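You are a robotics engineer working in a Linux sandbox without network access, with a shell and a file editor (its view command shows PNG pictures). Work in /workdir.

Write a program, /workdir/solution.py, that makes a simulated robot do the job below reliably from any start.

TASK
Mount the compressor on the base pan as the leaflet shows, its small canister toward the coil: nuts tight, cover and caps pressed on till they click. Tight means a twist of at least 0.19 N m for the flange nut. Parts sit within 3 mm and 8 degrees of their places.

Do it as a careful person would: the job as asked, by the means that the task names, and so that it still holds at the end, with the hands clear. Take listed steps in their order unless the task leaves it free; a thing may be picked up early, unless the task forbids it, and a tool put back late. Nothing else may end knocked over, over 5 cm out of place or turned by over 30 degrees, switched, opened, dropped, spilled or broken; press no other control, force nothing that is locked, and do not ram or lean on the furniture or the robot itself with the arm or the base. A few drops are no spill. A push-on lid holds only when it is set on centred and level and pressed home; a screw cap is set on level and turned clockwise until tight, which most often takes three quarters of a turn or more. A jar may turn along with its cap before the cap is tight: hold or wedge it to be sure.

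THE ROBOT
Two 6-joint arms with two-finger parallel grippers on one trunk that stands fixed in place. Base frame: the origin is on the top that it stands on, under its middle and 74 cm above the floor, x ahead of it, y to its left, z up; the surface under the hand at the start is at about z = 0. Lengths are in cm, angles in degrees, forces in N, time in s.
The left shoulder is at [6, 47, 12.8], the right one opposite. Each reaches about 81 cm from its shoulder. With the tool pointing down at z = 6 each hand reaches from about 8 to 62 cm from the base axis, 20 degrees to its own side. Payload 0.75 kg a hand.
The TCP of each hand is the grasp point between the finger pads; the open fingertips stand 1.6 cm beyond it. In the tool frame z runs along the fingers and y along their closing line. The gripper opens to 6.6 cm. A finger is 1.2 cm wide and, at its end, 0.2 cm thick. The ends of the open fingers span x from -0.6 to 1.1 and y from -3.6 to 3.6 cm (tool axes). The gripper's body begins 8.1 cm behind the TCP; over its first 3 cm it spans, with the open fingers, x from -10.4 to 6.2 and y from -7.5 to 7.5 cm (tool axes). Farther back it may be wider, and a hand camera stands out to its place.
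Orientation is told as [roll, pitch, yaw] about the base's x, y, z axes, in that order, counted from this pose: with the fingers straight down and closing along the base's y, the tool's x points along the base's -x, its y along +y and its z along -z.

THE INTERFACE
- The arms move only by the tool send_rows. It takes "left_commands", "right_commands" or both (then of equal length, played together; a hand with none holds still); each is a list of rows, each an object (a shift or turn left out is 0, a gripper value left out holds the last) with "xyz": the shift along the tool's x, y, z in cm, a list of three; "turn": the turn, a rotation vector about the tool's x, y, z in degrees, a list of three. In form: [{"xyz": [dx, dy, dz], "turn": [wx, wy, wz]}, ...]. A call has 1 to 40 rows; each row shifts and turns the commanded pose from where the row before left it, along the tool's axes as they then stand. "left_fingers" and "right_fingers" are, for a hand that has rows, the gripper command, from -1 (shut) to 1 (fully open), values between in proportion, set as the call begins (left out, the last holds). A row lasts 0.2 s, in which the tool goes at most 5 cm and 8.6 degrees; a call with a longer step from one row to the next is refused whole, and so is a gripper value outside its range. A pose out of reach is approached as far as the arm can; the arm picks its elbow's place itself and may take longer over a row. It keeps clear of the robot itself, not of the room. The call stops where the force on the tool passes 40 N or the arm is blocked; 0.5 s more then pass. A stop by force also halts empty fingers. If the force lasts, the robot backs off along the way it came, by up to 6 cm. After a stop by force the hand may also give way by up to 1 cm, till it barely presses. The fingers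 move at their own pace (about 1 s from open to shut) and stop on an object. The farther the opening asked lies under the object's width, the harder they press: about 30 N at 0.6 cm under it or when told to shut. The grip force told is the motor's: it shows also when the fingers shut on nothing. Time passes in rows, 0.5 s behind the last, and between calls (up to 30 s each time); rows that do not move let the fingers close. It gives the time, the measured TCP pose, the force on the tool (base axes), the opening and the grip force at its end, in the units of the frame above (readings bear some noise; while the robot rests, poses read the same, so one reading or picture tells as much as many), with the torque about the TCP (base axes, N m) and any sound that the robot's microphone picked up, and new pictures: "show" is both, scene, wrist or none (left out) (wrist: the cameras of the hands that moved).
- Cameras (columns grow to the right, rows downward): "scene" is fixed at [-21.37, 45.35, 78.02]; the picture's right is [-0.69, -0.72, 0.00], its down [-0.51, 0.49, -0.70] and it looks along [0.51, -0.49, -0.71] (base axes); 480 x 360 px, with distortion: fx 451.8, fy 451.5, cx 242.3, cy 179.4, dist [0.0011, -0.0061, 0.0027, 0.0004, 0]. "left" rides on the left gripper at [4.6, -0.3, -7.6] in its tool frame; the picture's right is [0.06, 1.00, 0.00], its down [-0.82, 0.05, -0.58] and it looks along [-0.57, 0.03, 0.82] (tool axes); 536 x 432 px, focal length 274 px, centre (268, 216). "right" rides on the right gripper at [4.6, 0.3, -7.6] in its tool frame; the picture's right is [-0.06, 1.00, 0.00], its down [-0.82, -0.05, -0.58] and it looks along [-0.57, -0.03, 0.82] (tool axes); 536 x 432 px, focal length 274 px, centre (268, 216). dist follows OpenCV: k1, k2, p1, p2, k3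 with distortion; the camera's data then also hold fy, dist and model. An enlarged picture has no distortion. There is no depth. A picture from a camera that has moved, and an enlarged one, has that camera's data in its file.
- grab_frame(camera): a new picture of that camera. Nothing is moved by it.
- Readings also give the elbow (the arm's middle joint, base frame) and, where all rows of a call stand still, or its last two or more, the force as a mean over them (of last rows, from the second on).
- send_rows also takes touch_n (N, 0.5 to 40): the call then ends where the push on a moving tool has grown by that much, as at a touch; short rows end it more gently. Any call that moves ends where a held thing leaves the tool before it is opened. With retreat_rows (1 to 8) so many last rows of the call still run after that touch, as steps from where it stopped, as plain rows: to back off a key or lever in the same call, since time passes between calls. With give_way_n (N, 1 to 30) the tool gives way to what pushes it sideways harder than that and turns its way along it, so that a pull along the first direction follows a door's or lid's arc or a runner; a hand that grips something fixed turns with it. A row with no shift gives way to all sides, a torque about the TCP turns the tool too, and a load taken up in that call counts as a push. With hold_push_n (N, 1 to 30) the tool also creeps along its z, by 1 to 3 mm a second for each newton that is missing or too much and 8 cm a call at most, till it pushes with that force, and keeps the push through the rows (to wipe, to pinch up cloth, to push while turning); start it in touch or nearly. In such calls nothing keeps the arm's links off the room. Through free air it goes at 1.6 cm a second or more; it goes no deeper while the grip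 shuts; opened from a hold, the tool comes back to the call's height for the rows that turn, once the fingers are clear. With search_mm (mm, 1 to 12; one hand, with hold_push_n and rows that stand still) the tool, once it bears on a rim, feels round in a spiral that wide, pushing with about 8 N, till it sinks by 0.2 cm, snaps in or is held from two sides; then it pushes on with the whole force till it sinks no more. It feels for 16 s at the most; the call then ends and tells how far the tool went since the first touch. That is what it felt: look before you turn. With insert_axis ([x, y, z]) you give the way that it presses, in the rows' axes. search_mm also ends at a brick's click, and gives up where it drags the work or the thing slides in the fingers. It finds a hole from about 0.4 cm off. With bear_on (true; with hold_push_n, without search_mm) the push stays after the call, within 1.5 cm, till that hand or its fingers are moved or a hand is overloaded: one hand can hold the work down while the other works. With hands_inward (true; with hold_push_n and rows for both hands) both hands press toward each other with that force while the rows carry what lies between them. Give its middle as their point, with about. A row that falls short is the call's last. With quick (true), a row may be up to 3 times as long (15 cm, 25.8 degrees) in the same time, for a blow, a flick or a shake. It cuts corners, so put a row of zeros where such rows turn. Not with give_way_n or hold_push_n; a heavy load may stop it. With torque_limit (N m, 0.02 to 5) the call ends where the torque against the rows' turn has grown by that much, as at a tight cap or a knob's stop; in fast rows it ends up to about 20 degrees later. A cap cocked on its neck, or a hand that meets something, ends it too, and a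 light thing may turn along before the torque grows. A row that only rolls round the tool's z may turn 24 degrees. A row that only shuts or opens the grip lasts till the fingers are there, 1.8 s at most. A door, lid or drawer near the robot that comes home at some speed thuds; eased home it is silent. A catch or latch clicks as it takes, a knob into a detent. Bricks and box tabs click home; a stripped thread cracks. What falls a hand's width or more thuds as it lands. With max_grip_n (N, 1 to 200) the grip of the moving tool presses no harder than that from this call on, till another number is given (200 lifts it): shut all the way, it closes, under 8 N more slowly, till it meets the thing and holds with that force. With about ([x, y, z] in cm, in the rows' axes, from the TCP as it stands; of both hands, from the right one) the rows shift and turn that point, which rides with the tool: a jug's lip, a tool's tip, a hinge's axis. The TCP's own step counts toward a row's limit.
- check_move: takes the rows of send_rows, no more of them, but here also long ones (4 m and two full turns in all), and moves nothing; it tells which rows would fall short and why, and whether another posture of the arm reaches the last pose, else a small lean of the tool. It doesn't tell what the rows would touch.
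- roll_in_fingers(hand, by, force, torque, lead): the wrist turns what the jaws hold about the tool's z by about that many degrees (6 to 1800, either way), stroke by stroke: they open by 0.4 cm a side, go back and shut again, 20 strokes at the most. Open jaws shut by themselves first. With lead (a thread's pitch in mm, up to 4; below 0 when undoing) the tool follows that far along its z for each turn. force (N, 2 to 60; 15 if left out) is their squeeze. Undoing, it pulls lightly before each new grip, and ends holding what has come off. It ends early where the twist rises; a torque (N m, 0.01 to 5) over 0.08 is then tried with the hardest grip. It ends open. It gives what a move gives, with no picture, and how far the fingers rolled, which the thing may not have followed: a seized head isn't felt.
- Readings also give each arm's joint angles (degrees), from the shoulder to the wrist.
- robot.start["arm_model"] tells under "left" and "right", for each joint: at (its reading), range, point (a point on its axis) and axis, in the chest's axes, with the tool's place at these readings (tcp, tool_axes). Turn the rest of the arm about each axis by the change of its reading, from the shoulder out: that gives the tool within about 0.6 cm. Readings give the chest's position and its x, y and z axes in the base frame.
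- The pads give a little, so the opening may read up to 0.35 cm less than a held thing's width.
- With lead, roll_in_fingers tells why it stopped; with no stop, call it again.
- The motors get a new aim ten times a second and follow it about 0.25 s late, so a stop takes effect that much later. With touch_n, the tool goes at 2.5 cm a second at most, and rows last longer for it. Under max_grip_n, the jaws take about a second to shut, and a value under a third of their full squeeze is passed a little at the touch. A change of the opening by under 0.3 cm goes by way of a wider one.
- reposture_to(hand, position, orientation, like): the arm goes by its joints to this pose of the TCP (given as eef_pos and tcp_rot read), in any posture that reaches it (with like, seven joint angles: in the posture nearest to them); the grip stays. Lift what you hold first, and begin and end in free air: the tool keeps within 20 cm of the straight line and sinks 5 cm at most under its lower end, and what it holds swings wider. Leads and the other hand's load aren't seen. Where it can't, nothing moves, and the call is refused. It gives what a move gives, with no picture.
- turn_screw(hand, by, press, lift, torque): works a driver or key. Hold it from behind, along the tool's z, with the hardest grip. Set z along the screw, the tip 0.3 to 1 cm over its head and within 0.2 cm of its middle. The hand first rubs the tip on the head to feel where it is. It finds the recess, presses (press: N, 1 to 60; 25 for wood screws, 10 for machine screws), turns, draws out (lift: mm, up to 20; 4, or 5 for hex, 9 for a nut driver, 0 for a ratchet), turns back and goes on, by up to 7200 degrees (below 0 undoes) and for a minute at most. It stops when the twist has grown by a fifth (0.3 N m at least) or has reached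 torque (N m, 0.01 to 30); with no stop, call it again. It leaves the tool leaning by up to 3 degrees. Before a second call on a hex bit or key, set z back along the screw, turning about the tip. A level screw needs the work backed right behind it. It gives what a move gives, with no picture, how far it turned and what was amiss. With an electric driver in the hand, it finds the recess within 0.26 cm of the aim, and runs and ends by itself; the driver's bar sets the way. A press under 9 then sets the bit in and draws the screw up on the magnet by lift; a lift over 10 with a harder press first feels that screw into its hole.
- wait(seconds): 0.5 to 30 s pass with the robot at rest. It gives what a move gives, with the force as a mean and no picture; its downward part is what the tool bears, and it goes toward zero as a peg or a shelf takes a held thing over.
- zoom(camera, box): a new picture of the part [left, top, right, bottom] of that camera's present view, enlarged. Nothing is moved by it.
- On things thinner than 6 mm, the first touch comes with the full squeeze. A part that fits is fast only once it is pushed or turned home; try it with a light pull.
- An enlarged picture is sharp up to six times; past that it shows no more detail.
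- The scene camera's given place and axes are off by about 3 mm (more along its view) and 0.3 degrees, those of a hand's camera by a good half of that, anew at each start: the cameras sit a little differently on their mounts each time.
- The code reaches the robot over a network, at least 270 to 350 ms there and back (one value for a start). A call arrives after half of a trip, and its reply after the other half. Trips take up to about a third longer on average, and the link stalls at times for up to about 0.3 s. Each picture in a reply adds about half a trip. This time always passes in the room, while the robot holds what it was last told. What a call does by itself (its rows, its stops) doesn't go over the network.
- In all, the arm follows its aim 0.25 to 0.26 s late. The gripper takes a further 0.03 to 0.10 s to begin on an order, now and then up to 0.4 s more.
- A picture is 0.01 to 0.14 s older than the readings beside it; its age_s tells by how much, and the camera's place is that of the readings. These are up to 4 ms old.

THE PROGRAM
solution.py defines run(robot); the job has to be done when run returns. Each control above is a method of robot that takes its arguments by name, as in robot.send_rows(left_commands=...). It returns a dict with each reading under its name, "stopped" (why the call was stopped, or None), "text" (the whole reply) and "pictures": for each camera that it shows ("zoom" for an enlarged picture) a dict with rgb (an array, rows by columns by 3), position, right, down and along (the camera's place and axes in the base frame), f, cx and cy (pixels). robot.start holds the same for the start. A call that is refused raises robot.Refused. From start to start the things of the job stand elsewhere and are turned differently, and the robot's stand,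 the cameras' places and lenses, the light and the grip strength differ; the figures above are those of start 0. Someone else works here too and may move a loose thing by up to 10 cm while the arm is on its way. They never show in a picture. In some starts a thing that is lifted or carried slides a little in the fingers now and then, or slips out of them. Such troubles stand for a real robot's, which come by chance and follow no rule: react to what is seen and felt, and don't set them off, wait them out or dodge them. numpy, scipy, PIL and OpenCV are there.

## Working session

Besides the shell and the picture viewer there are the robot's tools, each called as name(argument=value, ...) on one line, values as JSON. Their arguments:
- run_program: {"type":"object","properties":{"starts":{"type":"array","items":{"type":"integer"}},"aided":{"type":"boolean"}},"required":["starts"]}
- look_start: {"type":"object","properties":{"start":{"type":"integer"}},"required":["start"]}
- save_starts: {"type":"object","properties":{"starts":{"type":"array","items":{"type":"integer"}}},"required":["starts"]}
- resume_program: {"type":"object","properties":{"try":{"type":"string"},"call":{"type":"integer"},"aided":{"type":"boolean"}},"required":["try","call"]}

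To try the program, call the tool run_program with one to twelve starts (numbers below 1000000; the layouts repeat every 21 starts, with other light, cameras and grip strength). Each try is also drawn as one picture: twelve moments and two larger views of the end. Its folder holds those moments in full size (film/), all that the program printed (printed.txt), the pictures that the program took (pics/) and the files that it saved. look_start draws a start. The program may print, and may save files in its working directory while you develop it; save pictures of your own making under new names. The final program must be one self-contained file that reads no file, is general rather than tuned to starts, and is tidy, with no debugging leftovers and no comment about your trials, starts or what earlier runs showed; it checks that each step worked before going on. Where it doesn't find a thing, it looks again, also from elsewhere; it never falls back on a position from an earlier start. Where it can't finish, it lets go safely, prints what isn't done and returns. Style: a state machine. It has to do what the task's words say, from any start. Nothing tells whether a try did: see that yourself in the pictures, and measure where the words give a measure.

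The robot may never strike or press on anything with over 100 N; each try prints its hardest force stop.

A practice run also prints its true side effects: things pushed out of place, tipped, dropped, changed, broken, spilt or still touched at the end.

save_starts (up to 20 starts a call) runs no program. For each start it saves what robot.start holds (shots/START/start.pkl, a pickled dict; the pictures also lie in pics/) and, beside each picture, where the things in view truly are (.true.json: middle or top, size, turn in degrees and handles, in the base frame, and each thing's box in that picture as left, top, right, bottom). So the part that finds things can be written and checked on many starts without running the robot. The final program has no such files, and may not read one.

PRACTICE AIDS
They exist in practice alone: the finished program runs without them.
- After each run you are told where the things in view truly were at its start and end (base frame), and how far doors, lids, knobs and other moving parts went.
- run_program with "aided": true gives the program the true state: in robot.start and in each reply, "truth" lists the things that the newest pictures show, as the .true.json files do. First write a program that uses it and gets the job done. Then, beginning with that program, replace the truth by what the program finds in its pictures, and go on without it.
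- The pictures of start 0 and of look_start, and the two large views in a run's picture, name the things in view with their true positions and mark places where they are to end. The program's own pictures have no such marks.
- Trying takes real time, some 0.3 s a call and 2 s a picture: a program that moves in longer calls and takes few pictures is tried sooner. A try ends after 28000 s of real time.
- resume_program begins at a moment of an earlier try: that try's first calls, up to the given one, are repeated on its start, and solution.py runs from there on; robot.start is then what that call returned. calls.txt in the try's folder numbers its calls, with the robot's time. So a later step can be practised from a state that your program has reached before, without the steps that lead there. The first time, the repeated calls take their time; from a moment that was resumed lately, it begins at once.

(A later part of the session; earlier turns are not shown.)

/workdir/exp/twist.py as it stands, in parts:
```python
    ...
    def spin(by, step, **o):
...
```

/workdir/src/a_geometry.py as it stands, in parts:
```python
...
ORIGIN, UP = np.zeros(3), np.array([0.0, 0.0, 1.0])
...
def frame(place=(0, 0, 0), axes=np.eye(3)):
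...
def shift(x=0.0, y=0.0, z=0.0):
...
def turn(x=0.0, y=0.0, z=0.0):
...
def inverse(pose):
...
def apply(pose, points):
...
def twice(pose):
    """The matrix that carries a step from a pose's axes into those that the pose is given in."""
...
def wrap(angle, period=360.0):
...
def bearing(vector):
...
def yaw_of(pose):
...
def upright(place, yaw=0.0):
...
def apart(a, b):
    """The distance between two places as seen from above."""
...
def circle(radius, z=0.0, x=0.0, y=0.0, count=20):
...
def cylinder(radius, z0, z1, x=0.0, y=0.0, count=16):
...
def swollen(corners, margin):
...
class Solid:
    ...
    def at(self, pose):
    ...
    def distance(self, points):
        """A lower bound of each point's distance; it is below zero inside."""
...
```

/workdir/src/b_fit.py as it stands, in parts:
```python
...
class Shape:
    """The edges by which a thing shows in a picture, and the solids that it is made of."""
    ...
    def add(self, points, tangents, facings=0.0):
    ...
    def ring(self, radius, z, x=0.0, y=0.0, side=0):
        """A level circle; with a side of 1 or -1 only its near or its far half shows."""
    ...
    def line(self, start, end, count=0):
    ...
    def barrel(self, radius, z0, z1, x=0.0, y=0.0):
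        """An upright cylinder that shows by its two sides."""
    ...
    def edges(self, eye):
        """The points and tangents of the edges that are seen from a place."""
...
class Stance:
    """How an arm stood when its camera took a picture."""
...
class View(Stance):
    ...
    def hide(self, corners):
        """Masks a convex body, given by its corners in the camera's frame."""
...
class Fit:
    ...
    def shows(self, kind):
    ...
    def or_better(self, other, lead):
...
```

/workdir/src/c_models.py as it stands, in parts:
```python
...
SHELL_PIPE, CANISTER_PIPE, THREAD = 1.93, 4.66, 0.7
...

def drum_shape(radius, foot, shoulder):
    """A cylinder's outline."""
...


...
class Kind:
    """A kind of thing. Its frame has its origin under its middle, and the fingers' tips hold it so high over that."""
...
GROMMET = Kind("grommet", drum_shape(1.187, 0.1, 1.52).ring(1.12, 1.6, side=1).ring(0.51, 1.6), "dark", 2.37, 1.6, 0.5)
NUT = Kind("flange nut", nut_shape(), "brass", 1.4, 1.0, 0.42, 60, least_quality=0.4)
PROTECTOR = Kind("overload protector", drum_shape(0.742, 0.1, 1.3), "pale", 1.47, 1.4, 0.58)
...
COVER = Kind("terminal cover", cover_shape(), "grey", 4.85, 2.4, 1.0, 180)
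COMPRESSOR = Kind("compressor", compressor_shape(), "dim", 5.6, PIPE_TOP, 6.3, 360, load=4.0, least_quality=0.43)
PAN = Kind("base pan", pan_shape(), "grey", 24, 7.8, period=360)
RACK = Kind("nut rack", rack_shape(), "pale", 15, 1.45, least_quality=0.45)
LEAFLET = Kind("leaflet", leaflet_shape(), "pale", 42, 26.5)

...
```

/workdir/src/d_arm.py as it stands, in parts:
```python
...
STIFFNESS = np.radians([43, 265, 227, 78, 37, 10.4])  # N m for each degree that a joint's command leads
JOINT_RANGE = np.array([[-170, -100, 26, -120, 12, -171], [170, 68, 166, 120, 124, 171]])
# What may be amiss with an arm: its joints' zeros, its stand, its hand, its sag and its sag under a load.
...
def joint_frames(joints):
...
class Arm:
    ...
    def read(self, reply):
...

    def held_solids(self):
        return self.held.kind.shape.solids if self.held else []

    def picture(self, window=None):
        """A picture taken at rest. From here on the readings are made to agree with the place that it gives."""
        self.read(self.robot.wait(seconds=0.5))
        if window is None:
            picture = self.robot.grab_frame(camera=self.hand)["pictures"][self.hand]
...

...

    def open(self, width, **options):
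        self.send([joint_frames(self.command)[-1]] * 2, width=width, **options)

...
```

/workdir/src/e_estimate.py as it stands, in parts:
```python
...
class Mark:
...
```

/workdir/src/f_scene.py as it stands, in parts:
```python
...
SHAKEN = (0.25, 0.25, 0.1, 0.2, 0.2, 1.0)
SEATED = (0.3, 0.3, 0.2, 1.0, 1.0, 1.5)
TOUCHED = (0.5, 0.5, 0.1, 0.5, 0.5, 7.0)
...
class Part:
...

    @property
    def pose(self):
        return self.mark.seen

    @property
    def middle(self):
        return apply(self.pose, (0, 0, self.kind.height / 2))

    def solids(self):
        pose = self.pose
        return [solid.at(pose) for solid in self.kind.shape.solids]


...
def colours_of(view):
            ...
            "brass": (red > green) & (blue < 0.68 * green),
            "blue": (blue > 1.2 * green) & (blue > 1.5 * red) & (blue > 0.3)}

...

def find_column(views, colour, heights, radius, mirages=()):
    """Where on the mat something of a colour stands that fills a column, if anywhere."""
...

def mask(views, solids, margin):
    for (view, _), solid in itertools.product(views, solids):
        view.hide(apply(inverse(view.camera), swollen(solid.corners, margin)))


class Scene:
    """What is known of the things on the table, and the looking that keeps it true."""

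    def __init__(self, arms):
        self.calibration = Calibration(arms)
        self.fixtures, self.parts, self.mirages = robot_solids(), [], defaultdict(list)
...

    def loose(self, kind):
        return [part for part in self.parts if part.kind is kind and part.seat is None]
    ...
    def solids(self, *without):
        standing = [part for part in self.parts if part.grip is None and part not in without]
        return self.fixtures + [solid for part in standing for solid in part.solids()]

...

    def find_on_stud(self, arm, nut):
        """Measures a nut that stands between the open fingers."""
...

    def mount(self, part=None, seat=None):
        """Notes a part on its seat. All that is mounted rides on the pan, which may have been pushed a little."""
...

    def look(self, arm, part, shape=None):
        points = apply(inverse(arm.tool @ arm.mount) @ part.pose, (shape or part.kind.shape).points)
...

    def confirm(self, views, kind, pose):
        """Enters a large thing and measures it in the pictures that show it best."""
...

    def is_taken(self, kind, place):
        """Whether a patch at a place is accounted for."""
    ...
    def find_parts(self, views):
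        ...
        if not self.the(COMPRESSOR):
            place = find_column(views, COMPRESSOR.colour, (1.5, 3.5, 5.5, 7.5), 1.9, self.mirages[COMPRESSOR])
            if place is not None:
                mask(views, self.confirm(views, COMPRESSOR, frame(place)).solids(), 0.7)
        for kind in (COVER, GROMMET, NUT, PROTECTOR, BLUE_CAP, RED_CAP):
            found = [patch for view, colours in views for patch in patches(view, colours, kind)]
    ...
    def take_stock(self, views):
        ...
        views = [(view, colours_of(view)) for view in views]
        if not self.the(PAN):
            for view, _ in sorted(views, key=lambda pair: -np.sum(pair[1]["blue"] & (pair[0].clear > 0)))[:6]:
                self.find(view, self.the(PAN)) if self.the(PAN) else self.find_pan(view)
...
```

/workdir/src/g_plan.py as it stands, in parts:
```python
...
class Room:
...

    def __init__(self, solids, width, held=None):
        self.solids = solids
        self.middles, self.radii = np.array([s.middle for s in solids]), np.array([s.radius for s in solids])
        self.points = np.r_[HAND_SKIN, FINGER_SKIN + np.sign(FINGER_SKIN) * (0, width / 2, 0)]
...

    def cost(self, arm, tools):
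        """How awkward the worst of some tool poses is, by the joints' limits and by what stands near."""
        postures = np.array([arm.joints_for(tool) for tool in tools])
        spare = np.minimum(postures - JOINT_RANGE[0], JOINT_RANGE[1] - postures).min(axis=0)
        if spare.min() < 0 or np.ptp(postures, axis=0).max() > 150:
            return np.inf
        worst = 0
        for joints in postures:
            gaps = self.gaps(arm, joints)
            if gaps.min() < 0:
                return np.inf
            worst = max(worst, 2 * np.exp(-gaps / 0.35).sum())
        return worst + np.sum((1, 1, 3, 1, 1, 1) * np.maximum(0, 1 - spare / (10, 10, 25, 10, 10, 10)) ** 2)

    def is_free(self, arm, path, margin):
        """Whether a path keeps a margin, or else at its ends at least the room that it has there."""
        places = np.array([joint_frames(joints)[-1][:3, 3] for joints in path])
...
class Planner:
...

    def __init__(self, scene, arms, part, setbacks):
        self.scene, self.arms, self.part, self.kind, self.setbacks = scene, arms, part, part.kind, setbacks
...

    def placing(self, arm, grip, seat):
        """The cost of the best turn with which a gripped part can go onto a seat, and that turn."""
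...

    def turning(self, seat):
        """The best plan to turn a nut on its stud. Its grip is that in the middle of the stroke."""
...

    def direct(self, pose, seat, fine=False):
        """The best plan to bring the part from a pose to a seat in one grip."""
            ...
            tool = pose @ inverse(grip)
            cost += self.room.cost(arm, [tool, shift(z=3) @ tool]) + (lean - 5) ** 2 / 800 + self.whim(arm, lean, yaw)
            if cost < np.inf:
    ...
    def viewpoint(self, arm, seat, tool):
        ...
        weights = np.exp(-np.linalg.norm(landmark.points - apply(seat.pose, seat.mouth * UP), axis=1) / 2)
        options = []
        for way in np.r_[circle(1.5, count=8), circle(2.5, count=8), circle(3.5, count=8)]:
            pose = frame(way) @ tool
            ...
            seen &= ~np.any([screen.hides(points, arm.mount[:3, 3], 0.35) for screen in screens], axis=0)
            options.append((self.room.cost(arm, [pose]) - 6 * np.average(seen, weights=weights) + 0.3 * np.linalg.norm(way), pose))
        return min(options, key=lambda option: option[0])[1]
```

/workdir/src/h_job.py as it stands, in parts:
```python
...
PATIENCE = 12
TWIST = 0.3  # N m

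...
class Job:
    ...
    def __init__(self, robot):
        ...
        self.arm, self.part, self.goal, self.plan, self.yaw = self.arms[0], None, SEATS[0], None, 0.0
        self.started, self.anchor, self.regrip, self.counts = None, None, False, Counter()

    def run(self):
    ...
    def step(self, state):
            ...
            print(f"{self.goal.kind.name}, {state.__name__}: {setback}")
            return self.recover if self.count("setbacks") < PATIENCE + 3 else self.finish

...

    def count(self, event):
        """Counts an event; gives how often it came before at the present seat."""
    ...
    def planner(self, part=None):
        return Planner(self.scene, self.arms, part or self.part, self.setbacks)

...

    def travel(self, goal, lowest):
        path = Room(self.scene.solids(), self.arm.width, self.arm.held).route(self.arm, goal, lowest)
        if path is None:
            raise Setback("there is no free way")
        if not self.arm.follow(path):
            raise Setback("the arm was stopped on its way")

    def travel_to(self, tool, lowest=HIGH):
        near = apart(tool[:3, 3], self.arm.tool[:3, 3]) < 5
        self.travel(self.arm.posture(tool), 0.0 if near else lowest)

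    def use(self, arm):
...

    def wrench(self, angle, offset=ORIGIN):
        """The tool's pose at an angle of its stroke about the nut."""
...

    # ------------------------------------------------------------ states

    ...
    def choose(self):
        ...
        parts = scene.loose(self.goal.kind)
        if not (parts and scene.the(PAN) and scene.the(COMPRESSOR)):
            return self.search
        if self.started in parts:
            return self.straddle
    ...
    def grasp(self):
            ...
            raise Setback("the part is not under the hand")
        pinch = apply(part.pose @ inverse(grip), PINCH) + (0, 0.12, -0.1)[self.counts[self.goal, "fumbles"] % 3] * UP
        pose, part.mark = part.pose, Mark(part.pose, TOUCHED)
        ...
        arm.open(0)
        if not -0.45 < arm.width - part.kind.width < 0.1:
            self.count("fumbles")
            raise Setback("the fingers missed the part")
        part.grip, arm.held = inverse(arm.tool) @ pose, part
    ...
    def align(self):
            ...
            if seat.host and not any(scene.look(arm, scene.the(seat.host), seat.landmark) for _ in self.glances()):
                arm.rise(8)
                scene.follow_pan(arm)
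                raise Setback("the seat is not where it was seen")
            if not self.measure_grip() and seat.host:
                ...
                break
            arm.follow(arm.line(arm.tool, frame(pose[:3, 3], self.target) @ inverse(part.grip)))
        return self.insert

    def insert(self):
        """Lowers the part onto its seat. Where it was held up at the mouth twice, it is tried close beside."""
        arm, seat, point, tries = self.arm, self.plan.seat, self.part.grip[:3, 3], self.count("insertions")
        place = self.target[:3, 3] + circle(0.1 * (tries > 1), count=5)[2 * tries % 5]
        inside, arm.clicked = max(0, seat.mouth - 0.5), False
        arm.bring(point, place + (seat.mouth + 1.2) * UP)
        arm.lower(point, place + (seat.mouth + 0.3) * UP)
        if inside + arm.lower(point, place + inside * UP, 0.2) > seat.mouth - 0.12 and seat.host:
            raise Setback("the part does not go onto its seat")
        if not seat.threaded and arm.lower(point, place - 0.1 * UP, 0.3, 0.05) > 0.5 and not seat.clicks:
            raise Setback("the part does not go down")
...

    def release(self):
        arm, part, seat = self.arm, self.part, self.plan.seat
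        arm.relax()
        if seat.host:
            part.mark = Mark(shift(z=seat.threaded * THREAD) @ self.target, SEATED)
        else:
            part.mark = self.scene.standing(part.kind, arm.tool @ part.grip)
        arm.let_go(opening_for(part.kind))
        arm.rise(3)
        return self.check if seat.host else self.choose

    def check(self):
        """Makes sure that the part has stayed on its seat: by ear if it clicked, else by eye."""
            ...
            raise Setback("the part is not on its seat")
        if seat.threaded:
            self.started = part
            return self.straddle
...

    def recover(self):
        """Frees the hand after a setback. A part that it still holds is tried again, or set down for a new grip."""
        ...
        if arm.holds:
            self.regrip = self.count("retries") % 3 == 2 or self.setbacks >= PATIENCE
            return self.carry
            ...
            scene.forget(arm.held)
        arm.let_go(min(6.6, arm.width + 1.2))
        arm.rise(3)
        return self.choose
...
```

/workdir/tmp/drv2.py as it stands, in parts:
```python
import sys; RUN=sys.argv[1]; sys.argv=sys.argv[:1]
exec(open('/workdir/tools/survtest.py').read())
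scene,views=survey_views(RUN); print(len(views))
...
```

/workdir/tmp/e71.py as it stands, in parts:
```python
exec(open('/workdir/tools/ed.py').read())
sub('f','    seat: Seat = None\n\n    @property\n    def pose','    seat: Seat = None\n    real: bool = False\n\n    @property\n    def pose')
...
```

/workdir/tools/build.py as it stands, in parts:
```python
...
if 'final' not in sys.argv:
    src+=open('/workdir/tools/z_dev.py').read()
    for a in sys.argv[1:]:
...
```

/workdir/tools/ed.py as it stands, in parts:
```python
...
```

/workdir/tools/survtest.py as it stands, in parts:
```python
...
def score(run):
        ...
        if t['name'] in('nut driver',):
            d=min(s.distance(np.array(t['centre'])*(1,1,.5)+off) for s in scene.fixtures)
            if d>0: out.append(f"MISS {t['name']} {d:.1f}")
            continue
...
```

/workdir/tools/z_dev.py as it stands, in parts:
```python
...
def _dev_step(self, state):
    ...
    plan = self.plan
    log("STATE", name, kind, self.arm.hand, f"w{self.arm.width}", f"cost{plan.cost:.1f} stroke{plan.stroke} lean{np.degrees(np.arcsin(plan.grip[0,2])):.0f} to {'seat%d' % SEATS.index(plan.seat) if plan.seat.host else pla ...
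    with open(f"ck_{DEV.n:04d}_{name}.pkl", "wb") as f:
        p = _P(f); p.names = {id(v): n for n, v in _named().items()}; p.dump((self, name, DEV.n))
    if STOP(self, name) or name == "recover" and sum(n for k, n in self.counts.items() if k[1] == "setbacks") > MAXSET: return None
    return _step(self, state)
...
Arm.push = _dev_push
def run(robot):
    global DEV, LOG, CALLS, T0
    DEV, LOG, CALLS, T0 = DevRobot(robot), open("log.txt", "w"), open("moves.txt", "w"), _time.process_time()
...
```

```bash
cd /workdir && cp -r src tmp/src_042 && cat > tmp/e.py <<'EOF'
exec(open('/workdir/tools/ed.py').read())
# ---- models
sub('c','''def drum_shape(''','''def driver_shape():
    """The nut driver in its stand."""
    shape = Shape(0.2).ring(3.05, 0, side=1).ring(2.97, 0.55).solid(cylinder(2.97, 0, 0.55)).ring(1.35, 5.8).ring(1.18, 17.9)
    return shape.barrel(1.35, 0.55, 5.8).barrel(0.87, 5.8, 10.3).barrel(1.5, 11, 17).solid(cylinder(1.18, 10.3, 17.9))


def drum_shape(''')
sub('c','1.4, 1.0, 0.42, 60,','1.4, 1.0, 0.5, 60,')
sub('c','LEAFLET = Kind(','DRIVER = Kind("nut driver", driver_shape(), "yellow", 3, 17.9, least_quality=0.45)\nLEAFLET = Kind(')
# ---- arm
sub('d','[170, 68, 166,','[170, 68, 155,')
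sub('d','''    def open(self, width''','''    def spin(self, axle, angle, **options):
        """Slowly turns the hand about the z axis of a pose in the tool's frame, and keeps up any push."""
        command, angles = joint_frames(self.command)[-1], np.linspace(0, angle, 1 + round(abs(angle) / 1.5))[1:]
        return self.send([command @ axle @ turn(z=angle) @ inverse(axle) for angle in angles], **options)

    def open(self, width''')
sub('d','''    def held_solids(self):''','''    @property
    def twist(self):
        """The torque against a clockwise turn, in N m, with the joints' friction in it."""
        return self.reply[f"{self.hand}_torque"][2]

    @property
    def resisted(self):
        return "torque" in str(self.reply["stopped"])

    def held_solids(self):''')
sub('d','''    def picture(self, window=None):
        """A picture taken at rest. From here on the readings are made to agree with the place that it gives."""
        self.read(self.robot.wait(seconds=0.5))
''','''    def rest(self):
        self.read(self.robot.wait(seconds=0.5))
        return self

    def picture(self, window=None):
        """A picture taken at rest. From here on the readings are made to agree with the place that it gives."""
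        self.rest()
''')
# ---- scene
sub('f','''SEATED = (''','''DRAGGED = (0.5, 0.5, 0.1, 0.3, 0.3, 3.5)\nSEATED = (''')
sub('f','''            "blue": (blue''','''            "yellow": (red > 0.92 * green) & (blue < 0.8 * green) & (green > 0.4),\n            "blue": (blue''')
cut('f','def find_column(','def mask(','''def find_columns(views, colour, heights, radius, foot):
    """The likeliest poses on the mat for something that fills a column with a colour and has a grey foot."""
    shares = share_of(views, colour, SPOTS[:, None] + np.concatenate([circle(radius, z, count=5) for z in heights]))
    shares *= np.minimum(1, 0.3 + share_of(views, "grey", SPOTS[:, None] + circle(foot, 0.5, count=8))) * on_mat(SPOTS, 7)
    shares *= np.minimum(1, 0.5 + share_of(views, "mat", SPOTS[:, None] + circle(9, count=8)))
    while shares.max() > 0.35:
        near = np.linalg.norm(SPOTS - SPOTS[shares.argmax()], axis=1) < 4
        yield frame(SPOTS[near & (shares > 0.9 * shares.max())].mean(axis=0))
        shares[near] = 0


def find_oblongs(views, depth, width, yaws):
    """The likeliest pose, if there is any, for a pale oblong that has the mat before it and at its ends."""
    paleness = share_of(views, "pale", TABLE[:, :, None]) - share_of(views, "mat", TABLE[:, :, None])
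    offsets = np.moveaxis(np.mgrid[-27:28, -27:28, 0:1], 0, -1)[:, :, 0]
    found = [(0.35, [])]
    for yaw in yaws:
        x, y, _ = np.moveaxis(apply(turn(z=-yaw), offsets), -1, 0)
        level, abreast = np.abs(x) < depth / 2, np.abs(y) < width / 2
        zones = level & abreast, level & (np.abs(np.abs(y) - width / 2 - 2) < 2), abreast & (np.abs(x + depth / 2 + 1.5) < 1.5)
        kernel = sum(weight * zone / zone.sum() for weight, zone in zip((0.5, -0.25, -0.25), zones))
        scores = cv2.filter2D(paleness, -1, kernel, borderType=cv2.BORDER_CONSTANT)
        found.append((scores.max(), [upright(SPOTS[scores.argmax()], yaw)]))
    return max(found, key=lambda match: match[0])[1]


''')
sub('f','''    def loose(self, kind):''','''    def knows(self, *kinds):
        """Whether things of these kinds have been made out by their edges."""
        return all(self.the(kind) and self.the(kind).real for kind in kinds)

    def loose(self, kind):''')
cut('f','    def find_on_stud(','    def mount(','''    def find_on_stud(self, arm, nut, seat):
        """Measures a nut that stands between the open fingers, and takes the pan to have slid along with it."""
        into_tool = inverse(arm.tool)
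        view = self.close_up(arm, NUT, into_tool @ nut.pose, 0.9)
        fit = self.fit_near(view, NUT, [into_tool @ nut.pose], twice(into_tool) * (0.3, 0.3, 0.15, 0.2, 0.2, 25))
        if fit.shows(NUT):
            pose = view.camera @ fit.pose
            nut.mark = Mark(upright(pose[:3, 3], yaw_of(pose)), SEATED)
            self.mount(drift=frame((pose - self.where(seat))[:3, 3] * (1, 1, 0)))
        return fit.shows(NUT)

''')
cut('f','    def mount(','    def look(','''    def mount(self, part=None, seat=None, drift=np.eye(4)):
        """Notes a part on its seat. All that is mounted rides on the pan, which may have been pushed a little."""
        if part:
            part.seat = seat
        self.the(PAN).mark = Mark(drift @ self.the(PAN).pose, SHAKEN)
        for seat, part in itertools.product(SEATS, self.parts):
            if part.seat is seat:
                part.mark = Mark(self.where(seat), SEATED)

    def follow_pan(self, arm):
        """Measures where the pan has got to, by the compressor on it or by its own edges."""
        self.mount()
        view, pan, compressor = self.view(arm), self.the(PAN), self.the(COMPRESSOR)
        for part in (compressor, pan) if compressor and compressor.seat else (pan,):
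            before, part.mark = part.pose, Mark(part.pose, DRAGGED)
            pan.real = self.find(view, part)
            if pan.real:
                break
        after = upright((*part.pose[:2, 3], before[2, 3]), yaw_of(part.pose))
        self.mount(drift=np.eye(4) if part is pan else after @ inverse(before))

    def find(self, view, part, shape=None):
        """Fits a part to a picture near where it should be, and learns from that."""
        kind, mark, into_camera = part.kind, part.mark, inverse(view.camera)
        guess, covariance = self.calibration.predict(view, mark)
        step = 15 if mark.latest is None and mark.spread[5] >= 8 else 120 if kind is COMPRESSOR and not part.seat else 360
        guesses = [guess @ turn(z=yaw) for yaw in np.arange(0, max(1, kind.period), step)]
        view.blockers = [solid.at(into_camera) for solid in self.solids(part)]
        view.blockers += [solid.at(inverse(view.arm.mount) @ view.arm.held.grip) for solid in view.arm.held_solids()]
        fit = view.fit(shape or kind.shape, guesses, covariance, 4 if mark.latest and step == 360 else 8)
        if fit.quality < kind.least_quality + 0.1:
            freer = covariance + np.diag(np.repeat([0.4, 2.5], 3) ** 2)
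            fit = fit.or_better(view.fit(shape or kind.shape, [fit.guess], freer), 0.1)
        if fit.shows(kind):
            if fit.guess is not guesses[0]:
                part.mark = Mark(view.camera @ fit.guess, mark.spread)
            self.calibration.add(part.mark, fit)
            part.real = True
        return fit.shows(kind)

''')
cut('f','    def confirm(','    def is_taken(','''    def confirm(self, views, kind, poses):
        """Enters a large thing at the first of some poses that its edges bear out, or else at the likeliest."""
        found = self.loose(kind)
        self.parts = [part for part in self.parts if part not in found]
        poses = (pose for pose in poses if all(apart(pose[:3, 3], mirage) > 3 for mirage in self.mirages[kind]))
        for pose in itertools.islice(poses, 3):
            found.append(Part(kind, self.standing(kind, pose)))
            points = np.array([solid.middle for solid in found[-1].solids()])
            for view, _ in sorted(views, key=lambda pair: -share_of([pair], kind.colour, points))[:3]:
                self.find(view, found[-1])
            if found[-1].real:
                break
        if found:
            self.parts.append(max(found, key=lambda part: part.real))

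    def find_fixtures(self, views):
        """Notes the leaflet, the nut driver and the rack, to keep clear of them, and where the mat is bare."""
        if not len(self.bare):
            self.bare = SPOTS[(share_of(views, "mat", SPOTS[:, None]) > 0.5) & on_mat(SPOTS, 10)]
        if not self.knows(LEAFLET):
            self.confirm(views, LEAFLET, [pose @ shift(-2) for pose in find_oblongs(views, 3, 42, range(-44, 45, 2))])
            mask(views, self.loose(LEAFLET), 0.7)
        if not self.knows(DRIVER):
            self.confirm(views, DRIVER, find_columns(views, DRIVER.colour, (12, 13.5, 15, 16.5), 0.7, 2.2))
            mask(views, self.loose(DRIVER), 0.7)
        if not self.knows(RACK):
            self.confirm(views, RACK, find_oblongs(views, 3.6, 15, range(-90, 90, 10)))

''')
sub('f','''            points = np.array([solid.middle for solid in found[-1].solids()])
''','''            points = np.concatenate([(solid.corners + solid.middle) / 2 for solid in found[-1].solids()])
''')
cut('f','def mask(','class Scene','''def mask(views, solids, margin):
    for (view, _), solid in itertools.product(views, solids):
        view.hide(apply(inverse(view.camera), swollen(solid.corners, margin)))


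def solids_of(parts):
    return [solid for part in parts for solid in part.solids()]


''')
sub('f','mask(views, self.loose(LEAFLET), 0.7)','mask(views, solids_of(self.loose(LEAFLET)), 0.7)')
sub('f','mask(views, self.loose(DRIVER), 0.7)','mask(views, solids_of(self.loose(DRIVER)), 0.7)')
sub('f','''        standing = [part for part in self.parts if part.grip is None and part not in without]
        return self.fixtures + [solid for part in standing for solid in part.solids()]''','''        return self.fixtures + solids_of(part for part in self.parts if part.grip is None and part not in without)''')
cut('f','            place = find_column(views, COMPRESSOR','        for kind in (COVER, GROMMET','''            self.confirm(views, COMPRESSOR, find_columns(views, COMPRESSOR.colour, (1.5, 3.5, 5.5, 7.5), 1.9, 1.9))
            mask(views, solids_of(self.loose(COMPRESSOR)), 0.7)
''')
cut('f','        if not self.the(PAN):\n            for view, _ in sorted',None,'''        if not self.knows(PAN):
            for view, _ in sorted(views, key=lambda pair: -np.sum(pair[1]["blue"] & (pair[0].clear > 0)))[:6]:
                self.find(view, self.the(PAN)) if self.knows(PAN) else self.find_pan(view)
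            if any(part.seat for part in self.parts):
                self.mount()
        large = self.solids(*[part for part in self.parts if part.kind.height < 3 or not part.real])
        mask(views, [solid for solid in large if solid.middle[2] > 0.45 or not self.the(COMPRESSOR)], 0.3)
        self.find_fixtures(views)
        self.find_parts(views)
''')
# ---- plan
sub('g','''    def __init__(self, solids, width, held=None):
        self.solids = solids
''','''    def __init__(self, solids, width, held=None, failures=()):
        self.solids, self.failures = solids, failures
''')
cut('g','    def cost(self, arm, tools):','    def is_free(','''    def cost(self, arm, tools):
        """How awkward the worst of some tool poses is: by the joints' limits, what stands near and what failed near it."""
        postures = np.array([arm.joints_for(tool) for tool in tools])
        spare = np.minimum((postures - JOINT_RANGE[0]) / (1, 1, 2.5, 1, 1, 1), JOINT_RANGE[1] - postures).min(axis=0)
        if spare.min() < 0 or np.ptp(postures, axis=0).max() > 150:
            return np.inf
        worst = 0
        for joints in postures:
            gaps = self.gaps(arm, joints)
            if gaps.min() < 0:
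                return np.inf
            doubt = sum(np.exp(-np.sum((joints - failure.joints) ** 2) / 600) for failure in self.failures if failure.arm is arm)
            worst = max(worst, 2 * np.exp(-gaps / 0.35).sum() + doubt ** 2)
        return worst + np.sum((1, 1, 3, 1, 1, 1) * np.maximum(0, 1 - spare / 10) ** 2)

''')
cut('g','    def __init__(self, scene, arms, part, setbacks):','    def placing(','''    def __init__(self, scene, arms, part, failures):
        self.scene, self.arms, self.part, self.kind = scene, arms, part, part.kind
        self.room = Room(scene.solids(part), opening_for(part.kind), failures=failures[1:])
        self.known = {}

''')
cut('g','    def turning(','    def direct(','''    def turning(self, seat, snug):
        """The best plan to turn a nut on its stud. Its grip is that in mid stroke; for a snug nut it is on two flats."""
        poses = [frame(self.scene.where(seat)[:3, 3] + z * UP, self.part.pose) for z in (0.05, seat.mouth + 1.5)]
        flat, some, plans = yaw_of(self.part.pose) - yaw_of(self.scene.where(seat)), slice(0, None, 12 if snug else 1), []
        for arm, lean in itertools.product(self.arms, LEANS):
            grips = [grip_of(NUT, yaw, lean) for yaw in range(0, 360, 5)]
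            costs = [self.room.cost(arm, [pose @ inverse(grip) for pose in poses]) for grip in grips]
            for stroke in (20,) if snug else STROKES:
                worst = ndimage.maximum_filter1d(costs, stroke // 5 + 1, mode="wrap")[some]
                cost = worst.min() + 240 / stroke + (lean - 10) ** 2 / (200 if snug else 800)
                grip = grips[some][worst.argmin()] @ upright((0, 0, 0.08 if snug else 0.2 - 0.003 * lean), -flat)
                plans.append(Plan(cost, self.part, arm, grip, seat, stroke))
        return cheapest(plans)

''')
sub('g',' + (lean - 5) ** 2 / 800 + self.whim(arm, lean, yaw)',' + (lean - 5) ** 2 / 800')
sub('g','''        options = []
        for way in np.r_[circle(1.5''','''        room, options = Room(self.room.solids, arm.width, self.part, self.room.failures), []
        for way in np.r_[[ORIGIN], circle(1.5''')
sub('g','''            options.append((self.room.cost(arm, [pose]) - 6 * np.average(seen, weights=weights) + 0.3 * np.linalg.norm(way), pose))
''','''            cost = self.room.cost(arm, [pose]) + 0.3 * room.cost(arm, [frame(way * share) @ tool for share in (0.25, 0.5, 0.75, 1)])
            options.append((cost + 0.3 * np.linalg.norm(way) - 6 * np.average(seen, weights=weights), pose))
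''')
# ---- job
sub('h','TWIST = 0.3  # N m','SNUG, TIGHT, UTMOST = 0.1, 0.21, 0.28  # twists in N m\nAJAR = NUT.width + 1')
sub('h','''        self.started, self.anchor, self.regrip, self.counts = None, None, False, Counter()
''','''        self.started, self.snug, self.berth, self.regrip, self.trim = None, False, None, False, 0.0
        self.counts, self.failures = Counter(), defaultdict(list)
''')
sub('h','''            return self.recover if self.count("setbacks") < PATIENCE + 3 else self.finish''','''            self.failures[self.goal].append(Stance(self.arm, self.arm.joints, self.arm.load))
            return self.recover if self.setbacks < PATIENCE + 3 else self.finish''')
cut('h','    def count(self, event):','    @property\n    def target','''    def count(self, event, amount=1):
        """Counts an event; gives how much of it came before at the present seat."""
        self.counts[self.goal, event] += amount
        return self.counts[self.goal, event] - amount

    @property
    def setbacks(self):
        return len(self.failures[self.goal])

''')
sub('h','part or self.part, self.setbacks)','part or self.part, self.failures[self.goal])')
cut('h','    def travel(self','    def travel_to(','''    def travel(self, goal, lowest):
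        """Goes to some joint angles; after each stop on the way it goes higher."""
        lowest += min(self.count("stops", 0), 2) * 8 * (lowest > 0)
        path = Room(self.scene.solids(), self.arm.width, self.arm.held).route(self.arm, goal, lowest)
        if path is None:
            raise Setback("there is no free way")
        if not self.arm.follow(path):
            self.count("stops")
            raise Setback("the arm was stopped on its way")

''')
cut('h','    def wrench(self','    # ------------------------------------------------------------ states','''    def gripped(self):
        """Whether the fingers have shut on the part as meant. If not, the next grip is made higher or lower."""
        excess = self.arm.width - self.part.kind.width
        if -0.45 < excess < 0.1:
            return True
        self.trim = np.clip(self.trim + 0.08 * np.sign(excess), -0.16, 0.24)
        return False

    def overlook(self):
        """Rises for a look at the whole pan, which is loose."""
        arm, middle = self.arm, self.scene.the(PAN).middle
        tool = upright((*middle[:2], 22), bearing(middle - arm.shoulder)) @ shift(-4) @ turn(y=180)
        arm.rise(3)
        self.travel_to(tool)
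        if not arm.held:
            arm.open(6.6)
        self.scene.follow_pan(arm)

    def complete(self):
        self.scene.mount(self.part, self.goal)
        self.snug, self.trim = False, 0.0
        return self.choose

    # ------------------------------------------------------------ turning a nut

    @property
    def hub(self):
        return self.part.pose[:3, 3] + self.trim * UP

    def wrench(self, angle, offset=ORIGIN):
        """The tool's pose at an angle of its stroke about the nut."""
        return frame(self.hub + offset, self.target) @ turn(z=angle) @ inverse(self.plan.grip)

    def swing(self, end, width, step=7.5, pull=ORIGIN, **options):
        """Sets the fingers to a width and then turns the hand about the stud."""
        arm = self.arm
        start = yaw_of(inverse(self.target) @ arm.tool @ self.plan.grip)
        shares = np.linspace(0, 1, 2 + int(abs(end - start) / step))[1:]
        path = [arm.joints_for(self.wrench(start + share * (end - start), share * pull)) for share in shares]
        arm.follow([arm.joints] * 2 + path, width=width, **options)
        arm.lead = arm.slack

    def measure_nut(self):
        if not self.scene.find_on_stud(self.arm, self.part, self.goal):
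            raise Setback("the nut is not between the fingers")

    def centre(self, leeway):
        way = self.hub - apply(self.arm.tool, self.plan.grip[:3, 3])
        if np.linalg.norm(way) > leeway:
            self.arm.glide(0.8 * way)

    def stroke(self, look):
        """Makes one stroke with the nut, drawing the pan toward its berth; tells whether the nut resisted."""
        arm, half = self.arm, self.plan.stroke / 2
        self.swing(half, AJAR)
        if look:
            self.measure_nut()
        self.centre(0.25)
        pull = np.clip(0.25 * ((self.berth @ self.goal.pose)[:3, 3] - self.hub), -0.25, 0.25) * (1, 1, 0)
        self.swing(-half, 0, pull=pull, torque_limit=min(UTMOST, SNUG + 0.03 * self.count("false alarms", 0)))
        if not self.gripped() and abs(arm.width - NUT.width) > 0.4:
            raise Setback("the fingers missed the nut")
        self.count("degrees", self.plan.stroke)
        return arm.resisted

    def replan(self, snug):
        """Leaves the nut, to come back with a grip that suits it better."""
        self.swing(0, AJAR)
        self.snug = snug
        self.measure_nut()
        self.overlook()
        return self.straddle

''')
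sub('h','''        if not (parts and scene.the(PAN) and scene.the(COMPRESSOR)):
            return self.search
''','''        if not (parts and scene.knows(PAN) and scene.the(COMPRESSOR)):
            return self.search
        if self.goal is SEATS[0] and not scene.knows(DRIVER, LEAFLET) and self.count("searches", 0) < 2:
            return self.search
''')
sub('h','''PINCH) + (0, 0.12, -0.1)[self.counts[self.goal, "fumbles"] % 3] * UP''','PINCH) + self.trim * UP')
sub('h','''        if not -0.45 < arm.width - part.kind.width < 0.1:
            self.count("fumbles")
''','''        if not self.gripped():
''')
sub('h','''                arm.rise(8)
                scene.follow_pan(arm)
''','''                self.overlook()
''')
sub('h','''        if inside + arm.lower(point, place + inside * UP, 0.2) > seat.mouth - 0.12 and seat.host:
''','''        if inside + arm.lower(point, place + inside * UP, 0.2) > seat.mouth - 0.12:
''')
sub('h','''            arm.follow(arm.line(arm.tool, frame(pose[:3, 3], self.target) @ inverse(part.grip)))
        return self.insert
''','''            arm.follow(arm.line(arm.tool, frame(pose[:3, 3], self.target) @ inverse(part.grip)))
        return self.insert if seat.host else self.park

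    def park(self):
        """Lowers the part till the mat bears it, and leaves it there."""
        arm, part = self.arm, self.part
        arm.lower(part.grip[:3, 3], self.target[:3, 3] - 0.7 * UP, 0.3, 0.3)
        arm.relax()
        part.mark = self.scene.standing(part.kind, arm.tool @ part.grip)
        arm.let_go(opening_for(part.kind))
        arm.rise(3)
        return self.choose
''')
cut('h','    def release(self):','    def check(self):','''    def release(self):
        arm, part, seat = self.arm, self.part, self.plan.seat
        arm.push(part.grip[:3, 3], -2 * seat.clicks * UP)
        part.mark = Mark(shift(z=seat.threaded * THREAD) @ self.target, SEATED)
        arm.let_go(opening_for(part.kind))
        arm.rise(3)
        return self.check

''')
cut('h','''        if seat.threaded:
            self.started = part''','    def recover(self):','''        if not seat.threaded:
            return self.complete()
        self.started, self.trim = part, 0.0
        if self.berth is None:
            self.berth = scene.the(PAN).pose
        return self.straddle

    def straddle(self):
        """Brings the open fingers round a nut that sits on its stud."""
        self.adopt(self.planner(self.started).turning(self.goal, self.snug))
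        self.use(self.plan.arm)
        arm, nut, point, self.yaw = self.arm, self.part, self.plan.grip[:3, 3], 0.0
        arm.open(opening_for(NUT))
        self.travel_to(self.wrench(0, 1.7 * UP))
        if not self.scene.find_on_stud(arm, nut, self.goal):
            if not any(self.scene.look(arm, nut) for _ in self.glances()) and self.count("misses") % 3 == 2:
                self.scene.forget(nut)
            raise Setback("the nut does not show on its stud")
        arm.bring(point, self.hub + 1.4 * UP)
        if arm.lower(point, self.hub, 0.45) > 0.3:
            raise Setback("the fingers did not get round the nut")
        return self.tighten if self.snug else self.run_down

    def run_down(self):
        """Turns the nut down its stud by a few strokes, or till it resists twice in a row."""
        for number in range(5):
            if self.stroke(look=number == 0) and self.stroke(look=True):
                return self.replan(snug=True)
        if self.count("degrees", 0) > 2400 + 400 * self.count("false alarms", 0):
            return self.replan(snug=True)
        return self.run_down

    def tighten(self):
        """Twists the nut by two flats while bearing down on it; it is tight once it has twice withstood the full twist."""
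        arm, nut, grip = self.arm, self.part, self.plan.grip
        self.measure_nut()
        before = yaw_of(nut.pose)
        flat = wrap(before - bearing(self.wrench(0)[:3, 1]) + 90, NUT.period)
        self.swing(flat + 12, AJAR)
        self.swing(flat + 2, AJAR, 2)
        friction = np.mean([arm.rest().twist for _ in range(3)])
        self.centre(0.12)
        self.centre(0.12)
        arm.open(0)
        gripped, arm.lead = self.gripped(), arm.slack
        if gripped:
            arm.push(grip[:3, 3], -12 * UP)
            arm.spin(grip, -14, torque_limit=UTMOST)
        twist = UTMOST if arm.resisted else gripped * (arm.twist - friction)
        arm.relax()
        self.swing(flat, AJAR)
        self.measure_nut()
        yielded = wrap(before - yaw_of(nut.pose), NUT.period) > 6
        if twist >= (UTMOST if yielded else TIGHT) and self.count("full twists"):
            self.overlook()
            return self.complete()
        if self.count("twists") % 5 == 4:
            raise Setback("the nut does not come tight")
        if yielded:
            self.count("false alarms", twist < TIGHT)
            return self.replan(snug=twist >= TIGHT)
        return self.tighten

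''')
sub('h','''        arm.let_go(min(6.6, arm.width + 1.2))
        arm.rise(3)''','''        arm.let_go(np.clip(arm.width + 1.2, AJAR, 6.6))
        arm.rise(3)''')
sub('h','self.count("retries") % 3 == 2 or self.setbacks >= PATIENCE','self.count("retries") % 3 == 2 or self.setbacks >= PATIENCE')
sub('/workdir/tools/z_dev.py','sum(n for k, n in self.counts.items() if k[1] == "setbacks")','sum(map(len, self.failures.values()))')
sub('/workdir/tools/z_dev.py','("approach", "grasp", "run_down")','("approach", "grasp", "run_down", "tighten")')
sub('/workdir/tools/z_dev.py','def run(robot):\n    global','''_spin = Arm.spin
def _dev_spin(self, *a, **k):
    import sys; fr = sys._getframe(1).f_locals; w = self.width; r = _spin(self, *a, **k); job = fr["self"]
    log(f"   TWIST {self.twist - fr['friction']:.2f} friction{fr['friction']:.2f} fired{self.resisted} flat{fr['flat']:.0f} w{w}>{self.width} g{self.reply[self.hand + '_grip_force']} e{apply(self.tool, job.plan.grip[:3, 3]) - job.hub} trim{job.trim:.2f}"); return r
Arm.spin = _dev_spin
def run(robot):
    global''')
sub('/workdir/tools/survtest.py','''            d=min(s.distance(np.array(t['centre'])*(1,1,.5)+off) for s in scene.fixtures)
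            if d>0: out.append(f"MISS {t['name']} {d:.1f}")''','''            p=scene.the(DRIVER); d=apart(p.middle-off,t['centre']) if p else 99
            out.append(f"drv {d:.1f} {[round(float(s[1].quality),2) for s in scene.calibration.sightings if p and s[0] is p.mark]}"+('' if scene.knows(LEAFLET) else ' noleaf'))''')
EOF
python3 tmp/e.py && python3 tools/build.py && python3 tools/lint.py; time python3 tools/survtest.py '041_*' '042_*' 2>&1 | tail -30
```

```text
99260 chars 2029 lines
undefined top angle
undefined top foot
undefined top piece
undefined top spacing
unused local sag_at frames
unused local true_frames stand
unused local rise tool
unused local spin command
unused local solids pose
unused local find into_camera
unused local find guess
unused local find_parts place
unused local is_free places
unused local route across
unused local turning poses
unused local rests yaws
unused local parking grip
unused: ['tilt_of', 'args', 'with_traceback', 'add_note']
lines 1928 over 130: 4
041_start30 ['drv 0.4 [0.72, 0.7, 0.81]']
041_start31 ['leaflet [ 0.5 -0.9  2.2] True', 'drv 0.4 [0.78, 0.73, 0.81]']
041_start32 ['drv 0.1 [0.79, 0.6, 0.8]']
042_start0 ['drv 0.2 [0.72, 0.75, 0.76]']
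042_start10 ['drv 0.3 [0.72, 0.74, 0.74]']
042_start11 ['drv 0.2 [0.71, 0.8, 0.64]']
042_start13 ['drv 0.2 [0.8, 0.76, 0.83]', 'FALSE flange nut [ 28. -33.]']
042_start15 ['leaflet [ 0.7 -0.1  1.7] True', 'drv 0.7 [0.82, 0.72, 0.82]', 'FALSE grommet [  9. -23.]']
042_start16 ['drv 0.3 [0.78, 0.75, 0.74]']
multiprocessing.pool.RemoteTraceback: 
"""
Traceback (most recent call last):
  File "/workdir/tools/survtest.py", line 21, in score
    pan=[t for t in T if t['name']=='base pan'][0]
        ~~~~~~~~~~~~~~~~~~~~~~~~~~~~~~~~~~~~~~~^^^
IndexError: list index out of range
"""

The above exception was the direct cause of the following exception:

Traceback (most recent call last):
  File "/workdir/tools/survtest.py", line 47, in <module>
    for r in mp.Pool(2).imap(score,runs): print(*r)
             ~~~~~~~~~~~~~~~^^^^^^^^^^^^
IndexError: list index out of range
real	1m51.253s
user	3m38.349s
sys	0m1.559s
```

```bash
cd /workdir && sed -i "s/pan=\[t for t in T if t\['name'\]=='base pan'\]\[0\]/pan=([t for t in T if t['name']=='base pan']+[dict(centre=[31,0,3.9])])[0]/" tools/survtest.py && time python3 tools/survtest.py '041_start2*' '042_start1[7-9]' '042_start[358]' '040_*' 2>&1 | cut -c1-200
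```

```text
041_start21 ['drv 0.3 [0.76, 0.68, 0.8]']
041_start22 ['drv 0.3 [0.75, 0.74, 0.74]']
041_start23 ['drv 0.4 [0.76, 0.68, 0.79]']
041_start24 ['drv 0.2 [0.84, 0.69, 0.78]']
041_start25 ['drv 0.4 [0.78, 0.57, 0.75]']
041_start26 ['drv 0.1 [0.71, 0.76, 0.79]']
041_start27 ['drv 0.4 [0.7, 0.81, 0.76]']
041_start28 ['drv 0.3 [0.74, 0.78, 0.79]']
041_start29 ['drv 0.2 [0.79, 0.72, 0.69]']
042_start17 ['drv 0.2 [0.8, 0.74, 0.72]']
042_start18 ['drv 0.5 [0.74, 0.65, 0.72]']
042_start19 ['drv 0.9 [0.77, 0.59, 0.79]']
042_start3 ['drv 0.1 [0.78, 0.75, 0.68]']
042_start5 ['drv 0.2 [0.72, 0.72, 0.77]']
042_start8 ['drv 0.1 [0.82, 0.76, 0.58]']
040_start0 ['drv 0.5 [0.77, 0.73, 0.76]']
040_start1 ['drv 0.2 [0.82, 0.67, 0.75]']
040_start10 ['drv 0.3 [0.82, 0.62, 0.61]']
040_start12 ['FALSE blue cap [43. 43.]']
040_start14 ['MISS rubber grommet [-3.0, -14.7]', 'leaflet [ 0.3 -0.2 -0.6] True', 'drv 0.2 [0.85, 0.76, 0.68]', 'FALSE grommet [51. 63.]']
040_start2 ['drv 0.2 [0.78, 0.71, 0.74]']
040_start3 ['drv 0.1 [0.79, 0.74, 0.68]']
040_start4 ['drv 0.4 [0.81, 0.62, 0.78]']
040_start5 ['drv 0.3 [0.68, 0.73, 0.76]']
040_start6 ['drv 0.3 [0.79, 0.82, 0.81]']
040_start7 ['drv 0.3 [0.82, 0.73, 0.76]']
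040_start9 ['drv 0.6 [0.66, 0.66, 0.81]']
real	2m45.638s
user	5m14.925s
sys	0m1.943s
```

```bash
cd /workdir && cat > exp/t1.py <<'EOF'
_t = Job.tighten
def tighten(self):
    if self.berth is None:
        self.berth = shift(1, -1) @ self.scene.the(PAN).pose
        return self.replan(True)
    return _t(self)
Job.tighten = tighten
def STOP(job, name): return name == "approach" and job.goal is SEATS[6]
EOF
python3 tools/build.py runs/042_start13/ck_0530_tighten.pkl exp/t1.py
```

```text
410938 chars 2040 lines
```

resume_program(try="042_start13", call=530, aided=true)

```text
start 13: the program ran to its end; ended at 1911 s after 330 calls; force stops 0; side effects: none; picture: runs/047_start13/film.png
truly, at the start (base frame, cm): compressor middle [28.6, 26.6, 6.4], turned 28.0 degrees; rubber grommet middle [15.3, -15.2, 0.8], turned 157.0 degrees; rubber grommet middle [16.6, -36.2, 0.8], turned 105.0 degrees; rubber grommet middle [13.8, -10.5, 0.8], turned -170.0 degrees; overload protector middle [46.8, 27.6, 0.7], turned -65.0 degrees; flange nut middle [36.8, -20.8, 0.5], turned 138.0 degrees; flange nut middle [46.2, -10.4, 0.5], turned -67.0 degrees; terminal cover middle [47.6, 43.5, 1.2], turned 28.0 degrees; red pipe cap middle [50.4, 29.4, 0.8], turned -33.0 degrees; blue pipe cap middle [31.4, 46.2, 0.8], turned 156.0 degrees; base pan middle [31.0, 0.0, 3.9], turned -90.0 degrees; leaflet middle [62.6, 0.5, 13.3], turned -81.0 degrees; nut driver middle [33.0, -39.0, 9.3], turned -90.0 degrees
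truly, at the end (base frame, cm): compressor middle [27.7, 0.4, 8.7], turned -84.0 degrees; rubber grommet middle [22.4, -0.1, 1.5], turned -63.0 degrees; rubber grommet middle [30.6, 5.9, 1.5], turned -45.0 degrees; overload protector middle [46.8, 27.6, 0.7], turned -65.0 degrees; flange nut middle [30.5, 5.9, 3.1], turned -178.0 degrees; flange nut middle [28.5, -33.6, 0.5], turned -35.0 degrees; flange nut middle [22.4, -0.1, 3.1], turned -175.0 degrees; terminal cover middle [47.6, 43.5, 1.2], turned 28.0 degrees; red pipe cap middle [50.4, 29.4, 0.8], turned -33.0 degrees; blue pipe cap middle [31.4, 46.2, 0.8], turned 156.0 degrees; nut driver middle [33.0, -39.0, 9.3], turned -90.0 degrees; base pan middle [30.2, 0.8, 3.9], turned -84.0 degrees; leaflet middle [62.6, 0.5, 13.3], turned -81.0 degrees
815 flange nut, tighten: the nut does not come tight
```

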